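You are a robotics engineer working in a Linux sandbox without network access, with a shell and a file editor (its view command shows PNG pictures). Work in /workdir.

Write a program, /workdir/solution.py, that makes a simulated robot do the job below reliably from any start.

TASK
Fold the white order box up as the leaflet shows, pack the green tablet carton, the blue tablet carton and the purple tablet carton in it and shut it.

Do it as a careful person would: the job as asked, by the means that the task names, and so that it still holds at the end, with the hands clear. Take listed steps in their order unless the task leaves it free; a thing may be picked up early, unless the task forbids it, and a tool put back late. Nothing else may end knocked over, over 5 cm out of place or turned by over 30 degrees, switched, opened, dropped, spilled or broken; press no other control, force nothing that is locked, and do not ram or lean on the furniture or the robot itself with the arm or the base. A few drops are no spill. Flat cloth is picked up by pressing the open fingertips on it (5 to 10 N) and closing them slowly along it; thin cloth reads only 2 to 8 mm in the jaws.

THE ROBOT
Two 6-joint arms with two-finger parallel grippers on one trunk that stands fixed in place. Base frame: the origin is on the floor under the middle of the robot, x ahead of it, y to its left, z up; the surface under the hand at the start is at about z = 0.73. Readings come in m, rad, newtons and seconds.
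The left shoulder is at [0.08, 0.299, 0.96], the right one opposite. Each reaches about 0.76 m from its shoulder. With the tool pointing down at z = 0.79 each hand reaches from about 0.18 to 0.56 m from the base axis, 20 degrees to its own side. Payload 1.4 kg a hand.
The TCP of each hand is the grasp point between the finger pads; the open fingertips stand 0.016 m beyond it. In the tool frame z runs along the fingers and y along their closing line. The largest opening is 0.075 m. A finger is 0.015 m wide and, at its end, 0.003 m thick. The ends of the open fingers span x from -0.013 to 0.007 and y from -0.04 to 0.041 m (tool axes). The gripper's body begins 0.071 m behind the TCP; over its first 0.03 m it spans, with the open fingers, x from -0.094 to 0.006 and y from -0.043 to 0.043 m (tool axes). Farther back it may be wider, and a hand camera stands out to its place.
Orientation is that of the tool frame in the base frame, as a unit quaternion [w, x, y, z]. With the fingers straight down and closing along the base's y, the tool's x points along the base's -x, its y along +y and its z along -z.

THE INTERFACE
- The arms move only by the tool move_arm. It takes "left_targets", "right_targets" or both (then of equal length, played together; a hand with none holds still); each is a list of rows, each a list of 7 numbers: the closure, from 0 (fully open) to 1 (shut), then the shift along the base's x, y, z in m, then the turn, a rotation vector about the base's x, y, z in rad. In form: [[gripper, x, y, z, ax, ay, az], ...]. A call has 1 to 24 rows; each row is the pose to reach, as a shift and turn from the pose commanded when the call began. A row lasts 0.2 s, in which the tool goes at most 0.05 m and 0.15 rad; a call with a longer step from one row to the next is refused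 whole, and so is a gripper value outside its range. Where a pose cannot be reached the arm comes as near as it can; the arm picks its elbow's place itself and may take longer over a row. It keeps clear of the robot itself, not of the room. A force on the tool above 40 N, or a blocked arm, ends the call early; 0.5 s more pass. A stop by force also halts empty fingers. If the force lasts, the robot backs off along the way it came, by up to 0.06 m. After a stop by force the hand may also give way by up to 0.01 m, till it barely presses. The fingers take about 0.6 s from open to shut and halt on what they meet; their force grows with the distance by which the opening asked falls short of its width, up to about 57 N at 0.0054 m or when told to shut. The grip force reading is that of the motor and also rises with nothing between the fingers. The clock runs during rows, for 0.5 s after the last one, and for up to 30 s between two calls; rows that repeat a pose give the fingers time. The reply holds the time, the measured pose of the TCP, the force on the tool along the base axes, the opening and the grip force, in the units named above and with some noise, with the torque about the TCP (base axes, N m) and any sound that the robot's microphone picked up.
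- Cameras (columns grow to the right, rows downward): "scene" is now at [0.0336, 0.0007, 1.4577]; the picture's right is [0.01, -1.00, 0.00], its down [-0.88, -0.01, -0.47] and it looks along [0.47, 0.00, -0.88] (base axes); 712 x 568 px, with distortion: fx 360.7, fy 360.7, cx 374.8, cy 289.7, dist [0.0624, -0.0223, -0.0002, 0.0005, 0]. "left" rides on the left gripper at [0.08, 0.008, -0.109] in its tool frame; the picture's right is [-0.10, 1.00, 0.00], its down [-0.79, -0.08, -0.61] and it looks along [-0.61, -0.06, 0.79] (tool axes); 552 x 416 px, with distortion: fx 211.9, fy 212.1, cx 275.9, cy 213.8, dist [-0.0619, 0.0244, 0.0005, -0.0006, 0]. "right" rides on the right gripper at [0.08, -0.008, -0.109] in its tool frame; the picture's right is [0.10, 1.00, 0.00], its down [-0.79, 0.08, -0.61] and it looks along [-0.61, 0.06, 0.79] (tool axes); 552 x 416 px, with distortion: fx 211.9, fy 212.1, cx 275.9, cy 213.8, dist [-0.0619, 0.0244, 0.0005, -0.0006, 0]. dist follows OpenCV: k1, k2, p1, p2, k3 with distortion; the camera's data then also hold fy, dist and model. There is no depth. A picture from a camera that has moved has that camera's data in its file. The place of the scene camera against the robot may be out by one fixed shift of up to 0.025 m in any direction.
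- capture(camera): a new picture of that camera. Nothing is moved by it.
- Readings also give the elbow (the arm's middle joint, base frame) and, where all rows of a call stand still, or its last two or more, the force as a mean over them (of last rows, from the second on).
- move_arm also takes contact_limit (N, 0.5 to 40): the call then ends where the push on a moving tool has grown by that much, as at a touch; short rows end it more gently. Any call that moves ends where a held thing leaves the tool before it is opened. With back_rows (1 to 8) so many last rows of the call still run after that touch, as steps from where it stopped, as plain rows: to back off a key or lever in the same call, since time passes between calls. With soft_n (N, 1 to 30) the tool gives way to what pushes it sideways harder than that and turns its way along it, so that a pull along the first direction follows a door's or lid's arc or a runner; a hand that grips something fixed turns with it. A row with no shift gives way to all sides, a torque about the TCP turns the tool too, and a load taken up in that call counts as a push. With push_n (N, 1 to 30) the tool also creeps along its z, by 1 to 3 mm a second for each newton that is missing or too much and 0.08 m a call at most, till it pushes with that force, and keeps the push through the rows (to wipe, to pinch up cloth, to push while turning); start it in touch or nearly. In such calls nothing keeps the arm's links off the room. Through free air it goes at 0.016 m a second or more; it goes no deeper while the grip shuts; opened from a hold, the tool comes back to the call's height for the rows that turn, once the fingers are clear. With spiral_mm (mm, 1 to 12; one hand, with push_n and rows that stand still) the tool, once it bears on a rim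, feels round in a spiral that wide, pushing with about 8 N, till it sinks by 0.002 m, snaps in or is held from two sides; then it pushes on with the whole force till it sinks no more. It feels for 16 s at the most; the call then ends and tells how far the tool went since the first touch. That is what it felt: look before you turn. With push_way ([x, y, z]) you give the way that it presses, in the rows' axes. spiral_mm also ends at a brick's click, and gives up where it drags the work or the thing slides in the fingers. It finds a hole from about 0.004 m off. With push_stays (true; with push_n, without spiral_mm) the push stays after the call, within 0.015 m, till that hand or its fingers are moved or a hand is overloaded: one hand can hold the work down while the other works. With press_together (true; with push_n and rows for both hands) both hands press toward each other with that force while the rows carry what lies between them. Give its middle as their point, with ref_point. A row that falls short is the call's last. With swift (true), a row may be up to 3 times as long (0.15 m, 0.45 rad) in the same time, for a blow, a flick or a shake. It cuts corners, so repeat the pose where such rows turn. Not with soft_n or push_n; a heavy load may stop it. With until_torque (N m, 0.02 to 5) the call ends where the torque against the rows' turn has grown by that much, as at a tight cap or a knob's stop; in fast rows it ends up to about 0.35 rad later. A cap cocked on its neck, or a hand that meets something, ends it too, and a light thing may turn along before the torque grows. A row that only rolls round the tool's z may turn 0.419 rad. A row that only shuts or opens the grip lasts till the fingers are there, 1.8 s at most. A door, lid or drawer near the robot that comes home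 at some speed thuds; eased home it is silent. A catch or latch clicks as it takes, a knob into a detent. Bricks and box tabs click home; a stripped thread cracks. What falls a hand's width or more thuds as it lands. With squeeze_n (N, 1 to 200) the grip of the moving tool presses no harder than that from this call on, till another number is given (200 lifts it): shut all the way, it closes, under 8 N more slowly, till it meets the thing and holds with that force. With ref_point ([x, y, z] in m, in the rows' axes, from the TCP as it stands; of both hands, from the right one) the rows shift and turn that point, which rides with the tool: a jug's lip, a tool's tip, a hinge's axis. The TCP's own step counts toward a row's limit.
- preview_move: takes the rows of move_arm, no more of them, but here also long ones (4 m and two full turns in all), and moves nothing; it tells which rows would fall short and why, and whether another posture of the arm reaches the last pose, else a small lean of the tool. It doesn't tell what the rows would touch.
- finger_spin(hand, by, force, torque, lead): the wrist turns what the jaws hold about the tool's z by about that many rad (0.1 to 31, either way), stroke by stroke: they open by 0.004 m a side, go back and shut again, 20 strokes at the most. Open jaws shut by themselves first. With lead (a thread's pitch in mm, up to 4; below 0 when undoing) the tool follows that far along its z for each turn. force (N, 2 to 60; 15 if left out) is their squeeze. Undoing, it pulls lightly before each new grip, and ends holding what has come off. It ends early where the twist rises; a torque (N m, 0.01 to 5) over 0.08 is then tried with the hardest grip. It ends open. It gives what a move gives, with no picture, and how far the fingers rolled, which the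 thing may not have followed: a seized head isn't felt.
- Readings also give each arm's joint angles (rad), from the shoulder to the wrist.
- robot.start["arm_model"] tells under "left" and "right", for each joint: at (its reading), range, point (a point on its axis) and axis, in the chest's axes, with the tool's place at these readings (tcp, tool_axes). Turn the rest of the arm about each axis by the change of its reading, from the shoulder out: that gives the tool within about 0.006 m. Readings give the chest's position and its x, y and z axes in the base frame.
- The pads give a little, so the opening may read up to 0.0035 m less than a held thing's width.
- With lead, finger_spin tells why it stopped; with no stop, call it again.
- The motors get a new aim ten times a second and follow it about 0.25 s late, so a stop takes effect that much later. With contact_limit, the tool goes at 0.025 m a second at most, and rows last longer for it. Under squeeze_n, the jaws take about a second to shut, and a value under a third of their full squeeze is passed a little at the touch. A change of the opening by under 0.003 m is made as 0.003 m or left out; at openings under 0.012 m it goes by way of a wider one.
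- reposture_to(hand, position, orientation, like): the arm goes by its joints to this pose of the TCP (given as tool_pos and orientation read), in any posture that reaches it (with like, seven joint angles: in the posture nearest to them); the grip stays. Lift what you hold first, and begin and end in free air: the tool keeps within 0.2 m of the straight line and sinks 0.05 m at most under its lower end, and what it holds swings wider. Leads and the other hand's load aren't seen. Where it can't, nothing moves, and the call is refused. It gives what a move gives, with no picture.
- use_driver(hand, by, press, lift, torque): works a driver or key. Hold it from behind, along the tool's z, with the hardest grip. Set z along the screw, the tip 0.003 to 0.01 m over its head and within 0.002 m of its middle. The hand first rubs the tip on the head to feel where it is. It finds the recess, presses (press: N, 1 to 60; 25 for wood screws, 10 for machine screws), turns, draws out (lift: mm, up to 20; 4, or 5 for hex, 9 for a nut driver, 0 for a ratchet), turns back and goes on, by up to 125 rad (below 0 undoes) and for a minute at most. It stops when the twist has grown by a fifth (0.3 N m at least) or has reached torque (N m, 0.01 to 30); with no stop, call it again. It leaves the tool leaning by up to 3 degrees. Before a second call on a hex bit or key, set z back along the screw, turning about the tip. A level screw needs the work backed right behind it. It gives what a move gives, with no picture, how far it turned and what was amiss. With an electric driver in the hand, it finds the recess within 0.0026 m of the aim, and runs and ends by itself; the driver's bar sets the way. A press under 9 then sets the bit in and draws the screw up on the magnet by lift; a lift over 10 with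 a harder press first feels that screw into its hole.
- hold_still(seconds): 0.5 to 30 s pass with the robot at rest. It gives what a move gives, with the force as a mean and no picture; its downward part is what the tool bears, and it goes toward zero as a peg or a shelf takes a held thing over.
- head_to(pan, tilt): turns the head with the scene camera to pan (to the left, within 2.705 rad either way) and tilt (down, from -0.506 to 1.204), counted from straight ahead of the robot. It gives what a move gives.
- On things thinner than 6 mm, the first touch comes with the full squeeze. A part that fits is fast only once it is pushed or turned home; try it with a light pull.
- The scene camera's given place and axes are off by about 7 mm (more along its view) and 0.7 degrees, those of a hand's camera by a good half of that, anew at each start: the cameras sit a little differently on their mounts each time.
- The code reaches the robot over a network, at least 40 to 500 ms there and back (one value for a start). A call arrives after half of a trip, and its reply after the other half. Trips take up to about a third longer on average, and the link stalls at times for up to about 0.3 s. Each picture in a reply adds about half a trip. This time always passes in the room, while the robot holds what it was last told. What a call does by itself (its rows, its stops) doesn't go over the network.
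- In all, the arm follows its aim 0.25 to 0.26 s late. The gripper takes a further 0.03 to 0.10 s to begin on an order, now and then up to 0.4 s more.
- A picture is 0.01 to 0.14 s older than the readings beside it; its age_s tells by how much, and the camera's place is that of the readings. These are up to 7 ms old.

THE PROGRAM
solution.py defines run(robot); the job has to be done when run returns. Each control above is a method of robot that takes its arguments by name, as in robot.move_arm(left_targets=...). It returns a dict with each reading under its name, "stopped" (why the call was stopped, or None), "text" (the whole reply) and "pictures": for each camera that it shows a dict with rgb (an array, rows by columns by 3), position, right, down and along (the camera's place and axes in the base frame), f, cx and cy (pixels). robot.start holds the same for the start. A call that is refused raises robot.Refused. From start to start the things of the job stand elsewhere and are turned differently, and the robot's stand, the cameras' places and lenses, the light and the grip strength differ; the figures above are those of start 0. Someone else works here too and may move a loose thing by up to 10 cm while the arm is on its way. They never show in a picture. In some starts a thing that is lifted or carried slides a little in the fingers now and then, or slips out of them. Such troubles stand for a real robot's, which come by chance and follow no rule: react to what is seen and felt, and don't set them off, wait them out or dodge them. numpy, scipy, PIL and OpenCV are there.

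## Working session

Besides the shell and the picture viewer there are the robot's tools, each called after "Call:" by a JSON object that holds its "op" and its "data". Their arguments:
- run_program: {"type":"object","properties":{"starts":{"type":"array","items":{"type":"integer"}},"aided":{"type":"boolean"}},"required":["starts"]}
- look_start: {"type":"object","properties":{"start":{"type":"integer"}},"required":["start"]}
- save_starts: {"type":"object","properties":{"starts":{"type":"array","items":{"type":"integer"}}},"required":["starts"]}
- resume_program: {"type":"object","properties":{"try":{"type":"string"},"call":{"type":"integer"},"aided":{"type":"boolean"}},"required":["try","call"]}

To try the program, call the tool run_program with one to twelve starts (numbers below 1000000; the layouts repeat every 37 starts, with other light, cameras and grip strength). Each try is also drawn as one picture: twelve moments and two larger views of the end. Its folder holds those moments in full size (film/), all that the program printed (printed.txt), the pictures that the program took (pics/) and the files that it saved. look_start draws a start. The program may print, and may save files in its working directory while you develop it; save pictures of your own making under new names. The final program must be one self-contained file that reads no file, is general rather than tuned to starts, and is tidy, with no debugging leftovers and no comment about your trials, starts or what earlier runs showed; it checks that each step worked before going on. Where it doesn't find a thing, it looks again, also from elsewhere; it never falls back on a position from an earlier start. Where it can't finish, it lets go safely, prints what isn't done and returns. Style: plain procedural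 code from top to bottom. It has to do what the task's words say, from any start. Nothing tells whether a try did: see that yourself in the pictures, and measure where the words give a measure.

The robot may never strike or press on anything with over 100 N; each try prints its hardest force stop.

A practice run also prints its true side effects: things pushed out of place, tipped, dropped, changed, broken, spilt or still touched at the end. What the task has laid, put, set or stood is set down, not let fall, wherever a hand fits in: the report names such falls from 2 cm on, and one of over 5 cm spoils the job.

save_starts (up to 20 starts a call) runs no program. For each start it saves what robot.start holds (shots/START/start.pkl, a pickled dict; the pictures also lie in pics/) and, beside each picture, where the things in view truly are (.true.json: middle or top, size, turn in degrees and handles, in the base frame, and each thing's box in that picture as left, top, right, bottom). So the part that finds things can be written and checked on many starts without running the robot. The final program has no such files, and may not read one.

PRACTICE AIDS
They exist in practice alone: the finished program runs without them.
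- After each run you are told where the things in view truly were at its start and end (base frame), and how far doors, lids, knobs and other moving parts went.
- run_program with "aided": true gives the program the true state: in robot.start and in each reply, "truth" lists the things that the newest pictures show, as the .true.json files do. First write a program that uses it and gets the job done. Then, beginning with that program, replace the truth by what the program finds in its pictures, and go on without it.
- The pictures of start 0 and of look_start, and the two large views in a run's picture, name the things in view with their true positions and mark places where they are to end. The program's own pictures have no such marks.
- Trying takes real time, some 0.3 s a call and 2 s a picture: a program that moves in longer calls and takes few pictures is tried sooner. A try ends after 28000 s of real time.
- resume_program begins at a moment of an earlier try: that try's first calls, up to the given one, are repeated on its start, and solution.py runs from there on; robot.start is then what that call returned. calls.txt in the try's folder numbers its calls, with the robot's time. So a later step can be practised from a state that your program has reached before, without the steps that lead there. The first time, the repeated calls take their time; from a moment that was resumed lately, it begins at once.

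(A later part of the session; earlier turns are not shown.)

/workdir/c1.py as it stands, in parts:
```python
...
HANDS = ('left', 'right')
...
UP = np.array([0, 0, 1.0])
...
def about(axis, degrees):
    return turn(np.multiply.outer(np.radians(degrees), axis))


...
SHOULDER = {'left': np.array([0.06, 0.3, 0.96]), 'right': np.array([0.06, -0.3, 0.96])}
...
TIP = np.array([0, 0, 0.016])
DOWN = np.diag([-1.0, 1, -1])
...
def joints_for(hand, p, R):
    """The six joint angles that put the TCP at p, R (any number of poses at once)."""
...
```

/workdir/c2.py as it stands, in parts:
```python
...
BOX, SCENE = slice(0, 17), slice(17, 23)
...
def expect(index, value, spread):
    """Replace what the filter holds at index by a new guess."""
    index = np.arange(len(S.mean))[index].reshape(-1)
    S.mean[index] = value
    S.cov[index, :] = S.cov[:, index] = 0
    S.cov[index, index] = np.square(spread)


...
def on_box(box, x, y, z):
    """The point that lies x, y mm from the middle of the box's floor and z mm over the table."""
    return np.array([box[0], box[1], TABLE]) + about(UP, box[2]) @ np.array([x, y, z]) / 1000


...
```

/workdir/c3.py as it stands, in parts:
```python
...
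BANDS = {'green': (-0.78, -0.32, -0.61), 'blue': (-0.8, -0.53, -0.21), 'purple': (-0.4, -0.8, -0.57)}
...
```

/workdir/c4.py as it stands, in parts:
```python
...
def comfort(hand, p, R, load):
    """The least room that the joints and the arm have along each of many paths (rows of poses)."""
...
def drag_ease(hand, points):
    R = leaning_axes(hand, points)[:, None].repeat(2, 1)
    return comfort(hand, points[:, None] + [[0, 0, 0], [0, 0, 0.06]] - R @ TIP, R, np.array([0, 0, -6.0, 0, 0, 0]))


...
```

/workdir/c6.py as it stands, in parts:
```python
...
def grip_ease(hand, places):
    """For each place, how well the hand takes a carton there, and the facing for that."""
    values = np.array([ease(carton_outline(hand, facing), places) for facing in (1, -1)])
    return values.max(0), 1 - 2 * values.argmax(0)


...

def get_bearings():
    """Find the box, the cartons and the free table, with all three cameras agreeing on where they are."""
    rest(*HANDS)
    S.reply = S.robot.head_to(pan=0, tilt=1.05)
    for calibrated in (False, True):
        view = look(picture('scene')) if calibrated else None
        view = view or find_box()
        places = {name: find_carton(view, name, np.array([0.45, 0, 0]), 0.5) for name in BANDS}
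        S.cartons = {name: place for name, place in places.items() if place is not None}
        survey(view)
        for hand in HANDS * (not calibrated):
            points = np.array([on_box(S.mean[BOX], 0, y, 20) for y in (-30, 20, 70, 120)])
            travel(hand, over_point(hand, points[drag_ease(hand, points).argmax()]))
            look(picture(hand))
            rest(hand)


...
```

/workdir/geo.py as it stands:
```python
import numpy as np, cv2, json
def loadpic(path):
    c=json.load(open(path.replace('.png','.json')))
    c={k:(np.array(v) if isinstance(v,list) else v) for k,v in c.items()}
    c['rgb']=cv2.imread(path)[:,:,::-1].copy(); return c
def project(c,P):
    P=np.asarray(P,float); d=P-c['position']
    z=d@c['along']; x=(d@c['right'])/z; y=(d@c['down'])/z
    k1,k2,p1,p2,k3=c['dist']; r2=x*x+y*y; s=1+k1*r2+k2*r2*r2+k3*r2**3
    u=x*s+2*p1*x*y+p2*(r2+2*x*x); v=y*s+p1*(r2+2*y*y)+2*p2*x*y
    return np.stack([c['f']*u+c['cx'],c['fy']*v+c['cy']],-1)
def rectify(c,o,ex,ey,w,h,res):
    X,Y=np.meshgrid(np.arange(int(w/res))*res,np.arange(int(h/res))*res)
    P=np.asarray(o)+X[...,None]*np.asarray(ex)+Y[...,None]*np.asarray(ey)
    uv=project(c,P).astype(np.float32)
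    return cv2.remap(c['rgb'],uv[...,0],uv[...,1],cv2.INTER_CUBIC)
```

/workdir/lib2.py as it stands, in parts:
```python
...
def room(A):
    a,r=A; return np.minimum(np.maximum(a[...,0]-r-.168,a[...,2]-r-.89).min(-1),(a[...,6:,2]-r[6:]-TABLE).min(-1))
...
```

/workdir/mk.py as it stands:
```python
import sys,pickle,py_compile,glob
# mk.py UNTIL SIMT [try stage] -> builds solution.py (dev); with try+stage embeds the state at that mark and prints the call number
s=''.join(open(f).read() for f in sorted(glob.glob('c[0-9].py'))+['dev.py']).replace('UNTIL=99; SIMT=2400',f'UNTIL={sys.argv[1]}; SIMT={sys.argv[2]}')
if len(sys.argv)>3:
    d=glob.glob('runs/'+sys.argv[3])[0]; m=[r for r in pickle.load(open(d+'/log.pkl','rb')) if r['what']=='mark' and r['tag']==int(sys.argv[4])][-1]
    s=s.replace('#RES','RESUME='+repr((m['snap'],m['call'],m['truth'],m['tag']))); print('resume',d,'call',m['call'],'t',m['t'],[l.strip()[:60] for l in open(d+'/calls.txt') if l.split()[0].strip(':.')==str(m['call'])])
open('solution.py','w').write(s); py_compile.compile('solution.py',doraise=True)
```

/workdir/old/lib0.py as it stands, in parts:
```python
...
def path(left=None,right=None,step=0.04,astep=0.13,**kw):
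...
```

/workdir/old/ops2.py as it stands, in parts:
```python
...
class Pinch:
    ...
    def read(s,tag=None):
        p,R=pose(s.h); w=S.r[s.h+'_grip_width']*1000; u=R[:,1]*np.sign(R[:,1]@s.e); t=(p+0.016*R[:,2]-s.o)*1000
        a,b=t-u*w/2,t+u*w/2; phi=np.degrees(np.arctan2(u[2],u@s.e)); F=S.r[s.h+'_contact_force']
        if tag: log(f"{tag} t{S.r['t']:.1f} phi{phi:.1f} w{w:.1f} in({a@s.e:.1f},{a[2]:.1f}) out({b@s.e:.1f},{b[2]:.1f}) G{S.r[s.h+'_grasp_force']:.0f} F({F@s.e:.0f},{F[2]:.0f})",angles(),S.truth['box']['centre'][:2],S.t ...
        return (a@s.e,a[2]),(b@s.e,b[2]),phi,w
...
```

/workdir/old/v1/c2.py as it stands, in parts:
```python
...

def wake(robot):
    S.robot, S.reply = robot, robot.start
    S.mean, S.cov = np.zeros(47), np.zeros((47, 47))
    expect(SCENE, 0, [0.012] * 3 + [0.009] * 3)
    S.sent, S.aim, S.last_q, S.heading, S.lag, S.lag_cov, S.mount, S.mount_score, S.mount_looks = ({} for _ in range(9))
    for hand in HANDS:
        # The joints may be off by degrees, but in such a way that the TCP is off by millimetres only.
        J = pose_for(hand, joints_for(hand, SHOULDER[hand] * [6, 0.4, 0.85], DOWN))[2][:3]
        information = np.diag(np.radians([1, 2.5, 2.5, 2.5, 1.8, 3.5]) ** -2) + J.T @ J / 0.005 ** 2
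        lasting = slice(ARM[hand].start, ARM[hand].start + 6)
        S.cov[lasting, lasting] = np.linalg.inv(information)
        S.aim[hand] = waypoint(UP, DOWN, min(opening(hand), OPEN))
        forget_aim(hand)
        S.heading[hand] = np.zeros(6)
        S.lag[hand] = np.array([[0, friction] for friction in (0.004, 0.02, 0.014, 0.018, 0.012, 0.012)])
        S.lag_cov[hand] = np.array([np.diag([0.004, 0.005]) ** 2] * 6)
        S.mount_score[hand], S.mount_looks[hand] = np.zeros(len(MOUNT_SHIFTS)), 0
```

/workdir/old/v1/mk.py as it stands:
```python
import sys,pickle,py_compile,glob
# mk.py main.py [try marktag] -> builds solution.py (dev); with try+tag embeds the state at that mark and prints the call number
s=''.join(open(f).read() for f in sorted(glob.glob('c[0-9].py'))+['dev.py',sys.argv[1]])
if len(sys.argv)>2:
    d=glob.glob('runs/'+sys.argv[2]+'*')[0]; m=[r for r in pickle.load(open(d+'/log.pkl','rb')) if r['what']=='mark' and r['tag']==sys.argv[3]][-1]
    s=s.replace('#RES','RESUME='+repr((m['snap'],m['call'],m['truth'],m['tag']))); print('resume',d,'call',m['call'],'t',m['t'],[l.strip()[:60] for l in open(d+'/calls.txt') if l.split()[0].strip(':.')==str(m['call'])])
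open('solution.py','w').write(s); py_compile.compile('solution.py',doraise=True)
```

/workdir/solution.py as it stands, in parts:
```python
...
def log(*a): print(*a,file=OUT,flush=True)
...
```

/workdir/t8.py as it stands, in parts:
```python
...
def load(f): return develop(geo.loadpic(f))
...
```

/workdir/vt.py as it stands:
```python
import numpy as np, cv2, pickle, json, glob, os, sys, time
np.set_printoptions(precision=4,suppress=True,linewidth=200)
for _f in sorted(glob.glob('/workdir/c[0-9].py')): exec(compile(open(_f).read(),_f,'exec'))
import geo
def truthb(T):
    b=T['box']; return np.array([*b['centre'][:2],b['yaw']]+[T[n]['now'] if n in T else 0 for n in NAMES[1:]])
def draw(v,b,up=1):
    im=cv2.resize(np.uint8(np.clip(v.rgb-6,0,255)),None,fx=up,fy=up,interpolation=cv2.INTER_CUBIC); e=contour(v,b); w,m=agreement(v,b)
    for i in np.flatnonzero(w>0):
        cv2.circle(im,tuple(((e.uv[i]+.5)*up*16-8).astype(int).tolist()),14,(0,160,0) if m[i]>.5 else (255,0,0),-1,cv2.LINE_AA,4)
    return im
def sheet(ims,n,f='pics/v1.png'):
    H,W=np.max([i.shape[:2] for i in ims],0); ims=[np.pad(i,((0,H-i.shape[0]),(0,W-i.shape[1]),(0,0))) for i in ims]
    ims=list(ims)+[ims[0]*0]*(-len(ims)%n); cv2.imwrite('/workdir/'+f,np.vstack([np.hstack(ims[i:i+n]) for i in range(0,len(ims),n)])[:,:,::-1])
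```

```bash
cd /workdir && python3 - <<'E'
s=open('old/v1/c2.py').read()
w=s[s.index("def wake"):]
w=w.replace("    expect(SCENE, 0,","    S.done, S.tried, S.packed, S.cartons, S.clicks = set(), set(), set(), {}, 0\n    S.room, S.footing = np.ones((2, 2, 2)), np.ones((2, 2))\n    expect(slice(0, 3), [0.4, 0, 0], [0.3, 0.3, 180])\n    expect(SCENE, 0,")
s=open('c6.py').read().replace("def get_bearings",w.rstrip()+"\n\n\ndef get_bearings"); open('c6.py','w').write(s)
E
cat > mock.py <<'E'
# mock.py RUNDIR [stage] : kinematic dry run of solution.py from that run's mark (vision replaced by guesses); stage -1 = from the start with run 058's picture
import sys,pickle,json,glob,os,time,numpy as np,geo
from types import SimpleNamespace as NS
from scipy.spatial.transform import Rotation as Rot
d=os.path.abspath(glob.glob('runs/'+sys.argv[1])[0]); stage=int(sys.argv[2]); n=int(d.split('start')[1])%37; st=pickle.load(open(f'shots/{n}/start.pkl','rb')); L=pickle.load(open(d+'/log.pkl','rb'))
tr=[r for r in L if r['what']=='look'][-1 if stage<0 else 0]['truth']
if stage>=0:
    m=[r for r in L if r['what']=='mark' and r['tag']==stage][-1]; st.update([r for r in L if r.get('call')==m['call'] and 'left_tool_pos' in r or r['what'] in('move_arm','hold_still') and r['call']<=m['call']][-1]); st['t']=0
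class Robot:
    class Refused(Exception): pass
    start=st; r=dict(st); calls=0; held=dict(left=0,right=0)
    def move_arm(s,**k):
        S=G['S']; s.r=dict(s.r,stopped=None,text='t:'); s.calls+=1
        for h in('left','right'):
            rows=k.get(h+'_targets')
            if not rows: continue
            A=np.vstack([np.zeros(7),rows]); assert len(rows)<=24 and A[:,0].min()>=0 and A[:,0].max()<=1 and np.isfinite(A).all()
            assert np.linalg.norm(np.diff(A[:,1:4],axis=0),axis=1).max()<=.05,'long step'
            assert (Rot.from_rotvec(A[1:,4:])*Rot.from_rotvec(A[:-1,4:]).inv()).magnitude().max()<=.15,'long turn'
            q=S.last_q[h]; p,R=G['pose_for'](h,q)[:2]
            if G['joint_margin'](q)<0.02: G['log']('MOCK out of range',h,q.round(2),[f.name for f in G['traceback'].extract_stack()][-6:-3])
            if .075*(1-A[-1,0])>s.held[h]: s.held[h]=0
            s.r[h+'_tool_pos']=list(p); s.r[h+'_orientation']=list(np.roll(Rot.from_matrix(R).as_quat(),1)); s.r[h+'_grip_width']=max(s.held[h],.075*(1-A[-1,0])); n=len(rows)
        s.r['t']=round(s.r['t']+n*.2+.7,1); return s.r
    def capture(s,camera): return dict(pictures=st['pictures'])
    def hold_still(s,seconds): s.r=dict(s.r,t=s.r['t']+seconds); return s.r
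    def head_to(s,**k): return s.r
def fake(view,unsure=None,reach=.03,turns=None):
    S=G['S']; S.quality=1
    if reach>.2: b=tr['box']; S.mean[:3]=[*b['centre'][:2],b['yaw']]
    for name,(lo,hi) in (unsure or {}).items():
        d=G['fold_direction'](name); now=S.mean[:17]@(d>0); to=G['FLAPS'][name][5] if name in G['FLAPS'] and hi==105 else 88 if 'ear' in name or lo>40 else 30
        S.mean[:17]+=d*(to-now)
    return view
def carton(view,name,place,reach,swing=0):
    G['S'].quality=1; t=tr.get(name+' tablet carton'); return place if reach<.2 else t and np.r_[t['centre'][:2],t['yaw']]
def grip(h,w,f):
    R.held[h]=.0386 if f==25 else .0025; G['go'](h,G['changed'](w,jaws=0)); return R.held[h]*1000
def survey(view):
    r=[r for r in L if r['what']=='picture'][-1]; v=G['changed'](G['develop'](geo.loadpic(sorted(glob.glob(d+'/pics/*scene.png'))[-1])),**r['view']); real(v)
    S=G['S']; S.room[G['GROUND'][...,1]<-.44]=.1
os.makedirs('/tmp/mock/'+str(n),exist_ok=True); os.chdir('/tmp/mock/'+str(n)); G={}; exec(compile(open('/workdir/solution.py').read(),'solution.py','exec'),G); real=G['survey']
G.update(_look=fake,picture=lambda c:NS(at=0,R=0,pivot=0,link=0,camera=c),_fc=carton,grip=grip,survey=survey,UNTIL=99,SIMT=9999,lid_truth=lambda:'',RESUME=(m['snap'],0,{},stage) if stage>=0 else None)
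t0=time.time(); R=Robot(); G['run'](R); t=open('log.txt').read()
print(os.path.basename(d),'ERR' if 'Error' in t else 'ok',t.count('MOCK')+t.count('RANGE'),'warn',t.count(' leg '),'legs',R.calls,'calls',round(R.r['t']),'s cpu',round(time.time()-t0))
keys=sys.argv[3].split(',') if len(sys.argv)>3 else ['MOCK','Error','RANGE','tight']
print('|'.join([' '.join(l.split())[:200] for l in t.split('\n') if any(k in l for k in keys)])[:3500])
E
python3 mk.py 1 400 && python3 mock.py 058_start47 -1 MOCK,Error,RANGE,tight,plan,leg,way,park,' to ',draw
```

```text
058_start47 ERR 0 warn 5 legs 258 calls 574 s cpu 8
tight travel right [-0.021 -0.022 -0.023 -0.022 -0.012 -0.012]|tight travel right [-0.021 -0.022 -0.023 -0.022 -0.012 -0.012]|park green 0.17 ['left'] {'left': 0.24, 'right': 0.37}|to left [ 0.28 0. 90. ]|park green 0.11 ['left', 'right'] {'left': 0.24, 'right': 0.37}|to right [ 0.24 -0.57 0. ]|tight travel right [-0.023 -0.026 -0.025 -0.024 -0.031 -0.031]|park blue 0.25 [] {'left': 0.24, 'right': 0.37}|park purple 0.22 ['right'] {'left': 0.24, 'right': 0.37}|to right [ 0.25 -0.49 90. ]|tight travel right [-0.036 -0.036 -0.036 -0.036 -0.018 -0.018]|plan Rs=0 37 [ 0.41 -0.15 96. ] legs 1|leg right None None [ 0.41 -0.15 96. ]|tight travel right [-0.025 -0.025 -0.025 -0.025 -0.01 -0.01 ]|way ('right', 'left side', -1) 0.25|way ('right', 'right side', 1) 0.25|plan Rbe=0 38 [ 0.37 -0.13 411. ] legs 1|leg right left side. -1 [ 0.37 -0.13 51. ]|way ('right', -1, -1) 0.28|way ('right', 1, 1) 0.27|way ('right', -1, 1) 0.24|plan Lbe=0 16 [ 0.37 -0.13 366. ] legs 1|leg right right side. -1 [ 0.37 -0.13 6. ]|way ('right', 1, -1) 0.28|way ('right', 'left side', 1) 0.35|way ('right', 'hem', -1) 0.33|plan front 16 [ 0.37 -0.07 351. ] legs 1|leg right left side. 1 [ 0.37 -0.07 -9. ]|way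 ('left', -1) 0.27|tight travel left [-0.002 -0.017 -0.005 0.005 -0.035 -0.035]|way ('left', 'right lid wing', -1) 0.21|tight travel right [-0.02 -0.02 -0.02 -0.02 -0.012 -0.012]|plan Lw=0 18 [ 0.27 -0.17 306. ] legs 1|leg right right side. -1 [ 0.27 -0.17 -54. ]|tight travel right [-0.031 -0.03 -0.027 -0.026 -0.025 -0.025]|way ('right', 'lid flap', -1) 0.25|way ('right', 'left lid wing', 1) 0.25|way ('right', 50, 1) 0.26|tight travel right [-0.016 -0.014 -0.014 -0.022 -0.025 -0.025]|Error draw_nearer:1637 < pack:1725 < for_each_carton:1747 < <lambda>:1801 < run:1860 Stuck('the blue carton is out of reach')
```

```bash
cd /workdir && cat > t11.py <<'E'
from vt import *
S.room,S.footing,S.cartons=np.ones((2,2,2)),np.ones((2,2)),{}
for n in range(37):
    T={}
    for f in glob.glob(f'shots/{n}/pics/*.true.json'): T.update({t['name']:t for t in json.load(open(f))['things']})
    for c in BANDS:
        t=T.get(c+' tablet carton')
        if not t: print(n,c,'unseen'); continue
        p=np.r_[t['centre'][:2],t['yaw']]; g=max(grip_ease(h,p)[0][0] for h in HANDS)
        if g<.1:
            top=on_box(p,0,0,17); h=max(HANDS,key=lambda h:-np.linalg.norm(SHOULDER[h]-top))
            print(n,c[0],p.round(2).tolist(),'d%.2f'%np.linalg.norm((SHOULDER[h]-top)[:2]),'g%.2f'%g,'drag%.2f'%drag_ease(h,top[None])[0],end=' | ')
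E
python3 t11.py; grep -h "robot's body" runs/058_start45/calls.txt runs/058_start45/log.txt | cut -c1-400
```

```text
2 b [0.62, 0.24, 139.0] d0.57 g-0.01 drag0.32 | 3 b [0.57, 0.22, -68.0] d0.51 g0.02 drag0.34 | 8 purple unseen
9 g [0.65, 0.1, 33.0] d0.62 g-0.01 drag0.29 | 9 b [0.54, 0.14, 168.0] d0.51 g-0.01 drag0.35 | 10 b [0.22, 0.18, 126.0] d0.20 g-0.01 drag-0.06 | 14 b [0.58, 0.23, 163.0] d0.52 g-0.01 drag0.34 | 15 b [0.59, 0.12, 101.0] d0.56 g-0.01 drag0.32 | 16 b [0.62, 0.13, 54.0] d0.59 g-0.01 drag0.31 | 16 p [0.53, -0.35, 161.0] d0.47 g0.09 drag0.35 | 17 g [0.26, 0.22, 18.0] d0.21 g-0.01 drag0.23 | 18 b [0.63, 0.11, 70.0] d0.60 g-0.01 drag0.30 | 18 p [0.57, -0.28, -159.0] d0.52 g-0.01 drag0.34 | 20 b [0.72, 0.34, 117.0] d0.66 g-0.01 drag0.24 | 21 b [0.62, 0.14, 153.0] d0.58 g-0.01 drag0.31 | 22 b [0.56, 0.17, 173.0] d0.52 g-0.01 drag0.34 | 23 b [0.66, -0.07, 174.0] d0.65 g-0.01 drag0.26 | 24 b [0.56, 0.36, -140.0] d0.51 g-0.01 drag0.35 | 25 b [0.6, 0.25, -107.0] d0.55 g-0.01 drag0.33 | 26 g [0.61, 0.19, 111.0] d0.56 g-0.01 drag0.33 | 26 b [0.52, 0.16, -160.0] d0.48 g0.09 drag0.35 | 28 b [0.6, 0.12, -67.0] d0.57 g-0.01 drag0.32 | 29 g [0.59, 0.19, 3.0] d0.55 g-0.01 drag0.33 | 32 b [0.65, 0.28, 102.0] d0.59 g-0.01 drag0.31 | 34 g [0.59, 0.17, -47.0] d0.54 g-0.01 drag0.34 | 35 b [0.6, 0.26, 15.0] d0.55 g-0.01 drag0.33 |    !! 28 63.0  ["right hand out of reach, approached as far as the arm can: row 4 (row 4: the arm would meet the robot's body; short by 0.004 m and 0.0 rad)"]
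```

```bash
cd /workdir && cat > t11.py <<'E'
from vt import *
S.room,S.footing,S.cartons=np.ones((2,2,2)),np.ones((2,2)),{}
for h,p in(('left',[.22,.18,126]),('left',[.26,.22,18]),('right',[.10,-.49,0])):
    top=on_box(p,0,0,17)
    for lean in(0,15,30):
        G=np.array([(a,b) for a in range(0,360,30) for b in range(0,360,30)]); R=about(UP,G[:,0])@about([0,1,0],lean)@about(UP,G[:,1]-G[:,0])@DOWN
        R2=R[:,None].repeat(2,1); v=comfort(h,top+np.array([[0,0,0],[0,0,.05]])-R2@TIP,R2,np.array([0,0,-6.,0,0,0])); i=v.argmax()
        print(h,p,lean,G[i],round(v[i],2),joints_for(h,top+.05*UP-R[i]@TIP,R[i]).round(2))
    print([(y,round(grip_ease(h,np.r_[p[:2],y])[0][0],2)) for y in range(0,180,30)])
E
python3 t11.py; python3 - <<'E'
import pickle
L=pickle.load(open('/workdir/runs/058_start45/log.pkl','rb'))
print([r for r in L if r['what']=='look'][-1]['truth'].get('purple tablet carton'))
print([ (r['right_tool_pos'],r['right_orientation']) for r in L if r.get('call')==28 and r['what']=='move_arm'])
E
```

```text
left [0.22, 0.18, 126] 0 [240  90] 0.05 [-0.44 -0.11  2.66  0.6  -0.   -2.01]
left [0.22, 0.18, 126] 15 [ 0 60] 0.16 [-0.34  0.24  2.36  0.8   0.09 -1.38]
left [0.22, 0.18, 126] 30 [ 0 60] 0.21 [-0.29  0.49  2.13  1.02  0.15 -1.3 ]
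[(0, np.float64(-0.16)), (30, np.float64(-0.15)), (60, np.float64(-0.02)), (90, np.float64(0.05)), (120, np.float64(-0.02)), (150, np.float64(-0.16))]
left [0.26, 0.22, 18] 0 [240  90] 0.24 [-0.18 -0.01  2.56  0.59 -0.   -1.75]
left [0.26, 0.22, 18] 15 [ 0 60] 0.36 [-0.15  0.33  2.23  0.84  0.04 -1.2 ]
left [0.26, 0.22, 18] 30 [ 0 60] 0.41 [-0.13  0.58  1.98  1.1   0.07 -1.16]
[(0, np.float64(-0.04)), (30, np.float64(0.02)), (60, np.float64(0.18)), (90, np.float64(0.24)), (120, np.float64(0.18)), (150, np.float64(0.02))]
right [0.1, -0.49, 0] 0 [240   0] 0.04 [-1.15  0.01  2.55  0.59 -0.   -1.15]
right [0.1, -0.49, 0] 15 [270 210] 0.16 [-1.56  0.29  2.28  0.83 -0.    1.05]
right [0.1, -0.49, 0] 30 [270 330] 0.21 [-1.32  0.57  2.    1.08 -0.13 -0.83]
[(0, np.float64(0.04)), (30, np.float64(-0.02)), (60, np.float64(-0.16)), (90, np.float64(-0.16)), (120, np.float64(-0.16)), (150, np.float64(-0.02))]
{'name': 'purple tablet carton', 'centre': [0.098, -0.489, 0.738], 'size': [0.072, 0.04, 0.017], 'yaw': -33.0, 'tilt': 0, 'foot_top_z': [0.73, 0.747]}
[([0.0935, -0.4737, 0.8744], [-0.055, 0.996, 0.067, 0.003])]
```

View /workdir/runs/058_start45/pics/038_right.png

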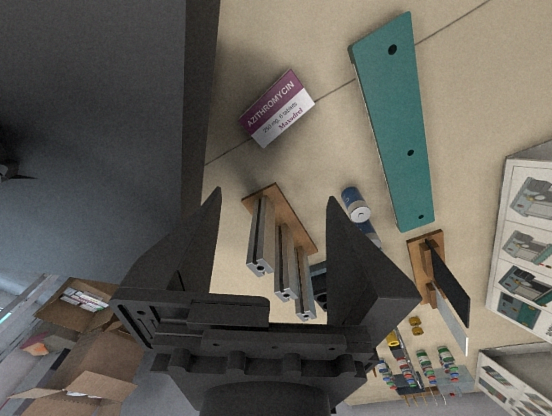

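```bash
cd /workdir; ls; wc -l c*.py dev.py mk.py mock.py; cat c1.py
```

```text
__pycache__
an.py
c1.py
c2.py
c3.py
c4.py
c5.py
c6.py
dev.py
fe.py
geo.py
l2.sh
lg.sh
lib2.py
m1.py
m2.py
m3.py
m4.py
m5.py
mk.py
mock.py
old
ops3.py
pics
runs
shots
solution.py
start0
t1.py
t10.py
t11.py
t2.py
t3.py
t4.py
t5.py
t6.py
t7.py
t8.py
t9.py
top.py
vis.py
vt.py
  266 c1.py
  386 c2.py
  148 c3.py
  378 c4.py
  393 c5.py
  233 c6.py
   58 dev.py
    7 mk.py
   47 mock.py
 1916 total
"""Fold the white order box, pack the three tablet cartons in it and shut it."""
from types import SimpleNamespace

import cv2
import numpy as np
from scipy import ndimage, sparse
from scipy.sparse.csgraph import dijkstra
from scipy.spatial.transform import Rotation

S = SimpleNamespace()          # everything that the program knows at the moment
HANDS = ('left', 'right')
TABLE = 0.73
UP = np.array([0, 0, 1.0])


class Stuck(Exception):
    """The job can't go on; the text says what isn't done."""


class Halted(Exception):
    """A move ended before its last waypoint."""


class Moved(Exception):
    """A thing isn't where it was, so the plan has to be made anew."""


def sind(a):
    return np.sin(np.radians(a))


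def cosd(a):
    return np.cos(np.radians(a))


def dot(a, b):
    return (a * b).sum(-1)


def turn(vector):
    return Rotation.from_rotvec(vector).as_matrix()


def turn_vector(R):
    return Rotation.from_matrix(R).as_rotvec()


def about(axis, degrees):
    return turn(np.multiply.outer(np.radians(degrees), axis))


def wrap(degrees):
    return (degrees + 180) % 360 - 180


def other(hand):
    return HANDS[1 - HANDS.index(hand)]


# ---------------------------------------------------------------- the arms

SHOULDER = {'left': np.array([0.06, 0.3, 0.96]), 'right': np.array([0.06, -0.3, 0.96])}
UPPER_ARM, FOREARM, ELBOW_BEND, HAND_LINK = 0.264, np.hypot(0.06, 0.245), np.arctan2(0.06, 0.245), 0.074
WRIST = np.array([0.044, 0, 0.1662])       # from the wrist to the TCP, tool axes
TIP = np.array([0, 0, 0.016])
DOWN = np.diag([-1.0, 1, -1])
JOINT_LOW = np.array([-2.5, -1.536, 0.3, -1.536, -1.536, -2.06])
JOINT_HIGH = np.array([2.5, 2.06, 3.05, 1.536, 1.536, 2.06])
JOINT_STIFFNESS = np.array([80, 80, 80, 10, 10, 10.0])
OPEN = 75.0                                # jaw openings are in mm


def joints_for(hand, p, R):
    """The six joint angles that put the TCP at p, R (any number of poses at once)."""
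    z = R[..., 2]
    wrist = p - R @ WRIST - SHOULDER[hand]
    swing = np.arctan2(wrist[..., 1], wrist[..., 0])
    out = np.stack([np.cos(swing), np.sin(swing), 0 * swing], -1)
    pitch = np.arctan2(dot(z, out), z[..., 2]) % (2 * np.pi)
    axis = np.cos(pitch)[..., None] * out - np.sin(pitch)[..., None] * UP
    far = dot(wrist, out) - 0.02 - HAND_LINK * np.sin(pitch)
    high = wrist[..., 2] - HAND_LINK * np.cos(pitch)
    bend = np.arccos(np.clip((far ** 2 + high ** 2 - UPPER_ARM ** 2 - FOREARM ** 2) / (2 * UPPER_ARM * FOREARM), -1, 1))
    lift = np.arctan2(far, high) - np.arctan2(FOREARM * np.sin(bend), UPPER_ARM + FOREARM * np.cos(bend))
    elbow = bend + ELBOW_BEND
    sideways = -np.arcsin(np.clip(dot(z, np.cross(UP, out)), -1, 1))
    roll = np.arctan2(dot(R[..., 0], np.cross(z, axis)), dot(R[..., 0], axis))
    return np.stack([swing, lift, elbow, pitch - lift - elbow, sideways, roll], -1)


def pose_for(hand, q):
    """The TCP's position, axes and Jacobian at the joint angles q."""
    q = np.moveaxis(q, -1, 0)[..., None]
    out = np.concatenate([np.cos(q[0]), np.sin(q[0]), 0 * q[0]], -1)
    side = np.cross(UP, out)
    pitch = q[1] + q[2] + q[3]
    upper, fore, link, axis = (np.sin(a) * out + np.cos(a) * UP
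                               for a in (q[1], q[1] + q[2] - ELBOW_BEND, pitch, pitch + np.pi / 2))
    z = np.cos(q[4]) * link - np.sin(q[4]) * side
    x = np.cos(q[5]) * axis + np.sin(q[5]) * np.cross(z, axis)
    R = np.stack([x, np.cross(z, x), z], -1)
    points = SHOULDER[hand] + np.cumsum([0 * out, 0.02 * out, UPPER_ARM * upper, FOREARM * fore, HAND_LINK * link, 0 * out], 0)
    p = points[5] + R @ WRIST
    axes = np.array([UP + 0 * out, side, side, side, axis, z])
    return p, R, np.moveaxis(np.concatenate([np.cross(axes, p - points), axes], -1), 0, -1)


def give(hand, q, load):
    """How far the soft joints yield when the tool pushes with the load (force and torque)."""
    return (load[..., None] * pose_for(hand, q)[2]).sum(-2) / JOINT_STIFFNESS


def joint_margin(q):
    return np.minimum((q - JOINT_LOW) * [1, 1, 0.25, 1, 1, 1], JOINT_HIGH - q).min(-1)


def spheres(hand, p, R, jaws=OPEN):
    """Centres and radii of spheres that cover the fingers (the first six), the hand and the forearm."""
    y = jaws / 2000
    own = [(x, s * (y + dy), z, r) for x, dy, z, r in
           ((-0.001, 0.002, 0.009, 0.008), (-0.012, 0.005, -0.015, 0.016), (-0.028, 0.004, -0.05, 0.028)) for s in (1, -1)]
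    own += [(x, s * 0.02, -0.09, 0.032) for x in (-0.068, -0.02) for s in (1, -1)]
    own = np.array(own + [(-0.044, 0, -0.125, 0.036), (-0.044, 0, -0.166, 0.04), (0.085, 0, -0.118, 0.032), (0.035, 0, -0.115, 0.022)])
    centres = p[..., None, :] + np.einsum('...ij,kj->...ki', R, own[:, :3])
    q = joints_for(hand, p, R)
    out = np.stack([np.cos(q[..., 0]), np.sin(q[..., 0]), 0 * q[..., 0]], -1)
    pitch = q[..., 1:4].sum(-1)
    link, axis, fore = (np.sin(a)[..., None] * out + np.cos(a)[..., None] * UP
                        for a in (pitch, pitch + np.pi / 2, q[..., 1] + q[..., 2] - ELBOW_BEND))
    wrist = centres[..., 11, :]
    arm = [wrist - 0.04 * axis] + [wrist - HAND_LINK * link - back * fore for back in (0, 0.06, 0.12, 0.18)]
    return np.concatenate([centres, np.stack(arm, -2)], -2), np.r_[own[:, 3], 0.038, 0.042, 0.04, 0.04, 0.04]


def gap(first, second):
    (a, ra), (b, rb) = first, second
    return (np.linalg.norm(a[..., :, None, :] - b[..., None, :, :], axis=-1) - ra[:, None] - rb).min((-1, -2))


def read_pose(hand):
    R = Rotation.from_quat(np.roll(S.reply[hand + '_orientation'], -1)).as_matrix()
    return np.array(S.reply[hand + '_tool_pos']), R


def read_joints(hand):
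    return joints_for(hand, *read_pose(hand))


def joint_error(hand):
    """How far the joints truly are from their readings, as far as the pictures have told."""
    return S.mean[ARM[hand]].reshape(2, 6).sum(0)


def pose(hand):
    return pose_for(hand, read_joints(hand) + joint_error(hand))[:2]


def opening(hand):
    return S.reply[hand + '_grip_width'] * 1000


def waypoint(point, R, jaws, force=(0, 0, 0), at=TIP):
    """The tool's point `at` is to be at `point` and to push with `force` there."""
    lever = R @ at
    return SimpleNamespace(p=point - lever, R=R, jaws=jaws, load=np.r_[force, np.cross(lever, force)])


def changed(w, **new):
    return SimpleNamespace(**{**vars(w), **new})


def forget_aim(hand):
    S.sent[hand] = read_pose(hand)
    S.last_q[hand] = read_joints(hand)
    p, R = pose(hand)
    S.aim[hand] = changed(S.aim[hand], p=p, R=R, load=np.zeros(6))


def steps_between(a, b, count):
    swing = turn_vector(b.R @ a.R.T)
    return [changed(b, p=a.p + (b.p - a.p) * k, R=turn(swing * k) @ a.R, load=a.load + (b.load - a.load) * k)
            for k in np.arange(1, count + 1) / count]


def step_count(a, b, step, swing, push=np.inf):
    load = np.linalg.norm((b.load - a.load) * [1, 1, 0.6, 10, 10, 10])
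    return 1 + int(max(np.linalg.norm(b.p - a.p) / step, np.linalg.norm(turn_vector(b.R @ a.R.T)) / swing, load / push))


def command_for(hand, w):
    """The pose to ask for so that the soft joints bring the tool to w and push as w says."""
    q = joints_for(hand, w.p, w.R) - joint_error(hand)
    S.heading[hand] = np.clip(S.heading[hand] + (q - S.last_q[hand]) / 0.001, -1, 1)
    S.last_q[hand] = q
    sag, friction = S.lag[hand].T
    q = q + sag + friction * S.heading[hand] + give(hand, q, w.load)
    p, R = pose_for(hand, np.clip(q, JOINT_LOW + 0.005, JOINT_HIGH - 0.005))[:2]
    return changed(w, p=p, R=R, aim=w)


def learn_lag(hand, before):
    """After a free move: update each joint's sag and friction from how far it stayed behind."""
    q, asked = read_joints(hand), joints_for(hand, *S.sent[hand])
    for j, heading in enumerate(S.heading[hand]):
        P = S.lag_cov[hand][j] = S.lag_cov[hand][j] + np.diag([0.0015, 0.001]) ** 2
        if abs(heading) > 0.99 and ((q[j] - before[j]) * heading > 0.002 or (S.last_q[hand][j] - q[j]) * heading > 0):
            H = np.array([1, heading])
            gain = P @ H / (H @ P @ H + 0.002 ** 2)
            S.lag[hand][j] = np.clip(S.lag[hand][j] + gain * (asked[j] - q[j] - H @ S.lag[hand][j]), [-0.025, 0], [0.025, 0.035])
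            S.lag_cov[hand][j] = P - np.outer(gain, H @ P)


def move(paths, step=0.025, swing=0.1, free=False, **options):
    """Lead the hands through their waypoints together."""
    before = {hand: read_joints(hand) for hand in paths}
    aim = {hand: S.aim[hand] for hand in paths}
    sent = {hand: changed(aim[hand], p=S.sent[hand][0], R=S.sent[hand][1]) for hand in paths}
    rows = {hand: [] for hand in paths}
    for targets in zip(*paths.values()):
        count = max(step_count(aim[hand], w, step, swing, 4) for hand, w in zip(paths, targets))
        for steps in zip(*(steps_between(aim[hand], w, count) for hand, w in zip(paths, targets))):
            asked = {hand: command_for(hand, w) for hand, w in zip(paths, steps)}
            parts = max(step_count(sent[hand], asked[hand], 0.048, 0.145) for hand in paths)
            for hand in paths:
                rows[hand] += steps_between(sent[hand], asked[hand], parts)
            sent = asked
        aim = dict(zip(paths, targets))
    for first in range(0, max(map(len, rows.values())), 24):
        call = {hand + '_targets': [np.r_[np.clip(1 - w.jaws / OPEN, 0, 1), w.p - S.sent[hand][0],
                                          turn_vector(w.R @ S.sent[hand][1].T)].tolist()
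                                    for w in rows[hand][first:first + 24]] for hand in paths}
        S.reply = S.robot.move_arm(**call, **options)
        S.clicks += S.reply['text'].count('click')
        for hand in paths:
            last = rows[hand][first:first + 24][-1]
            S.sent[hand], S.aim[hand] = (last.p, last.R), last.aim
        short = [hand for hand in HANDS if S.reply['stopped'] or hand + ' hand out of reach' in S.reply['text']]
        for hand in short:
            forget_aim(hand)
        if S.reply['stopped'] or short and not free:
            raise Halted(S.reply['stopped'] or 'out of reach')
    for hand in paths:
        if free and hand not in short and read_joints(hand)[2] > 0.8:
            learn_lag(hand, before[hand])


def go(hand, *path, **options):
    move({hand: path}, **options)


def wait(seconds=0.5):
    S.reply = S.robot.hold_still(seconds=seconds)


def settle(hand, tolerance=0.0015):
    """Take out what the joints' friction left of the last free move."""
    for _ in range(2):
        if np.linalg.norm(pose(hand)[0] - S.aim[hand].p) > tolerance:
            S.last_q[hand] = read_joints(hand)
            go(hand, S.aim[hand], free=True)


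def raised(w, height, **new):
    return changed(w, p=w.p + height * UP, load=np.zeros(6), **new)
```

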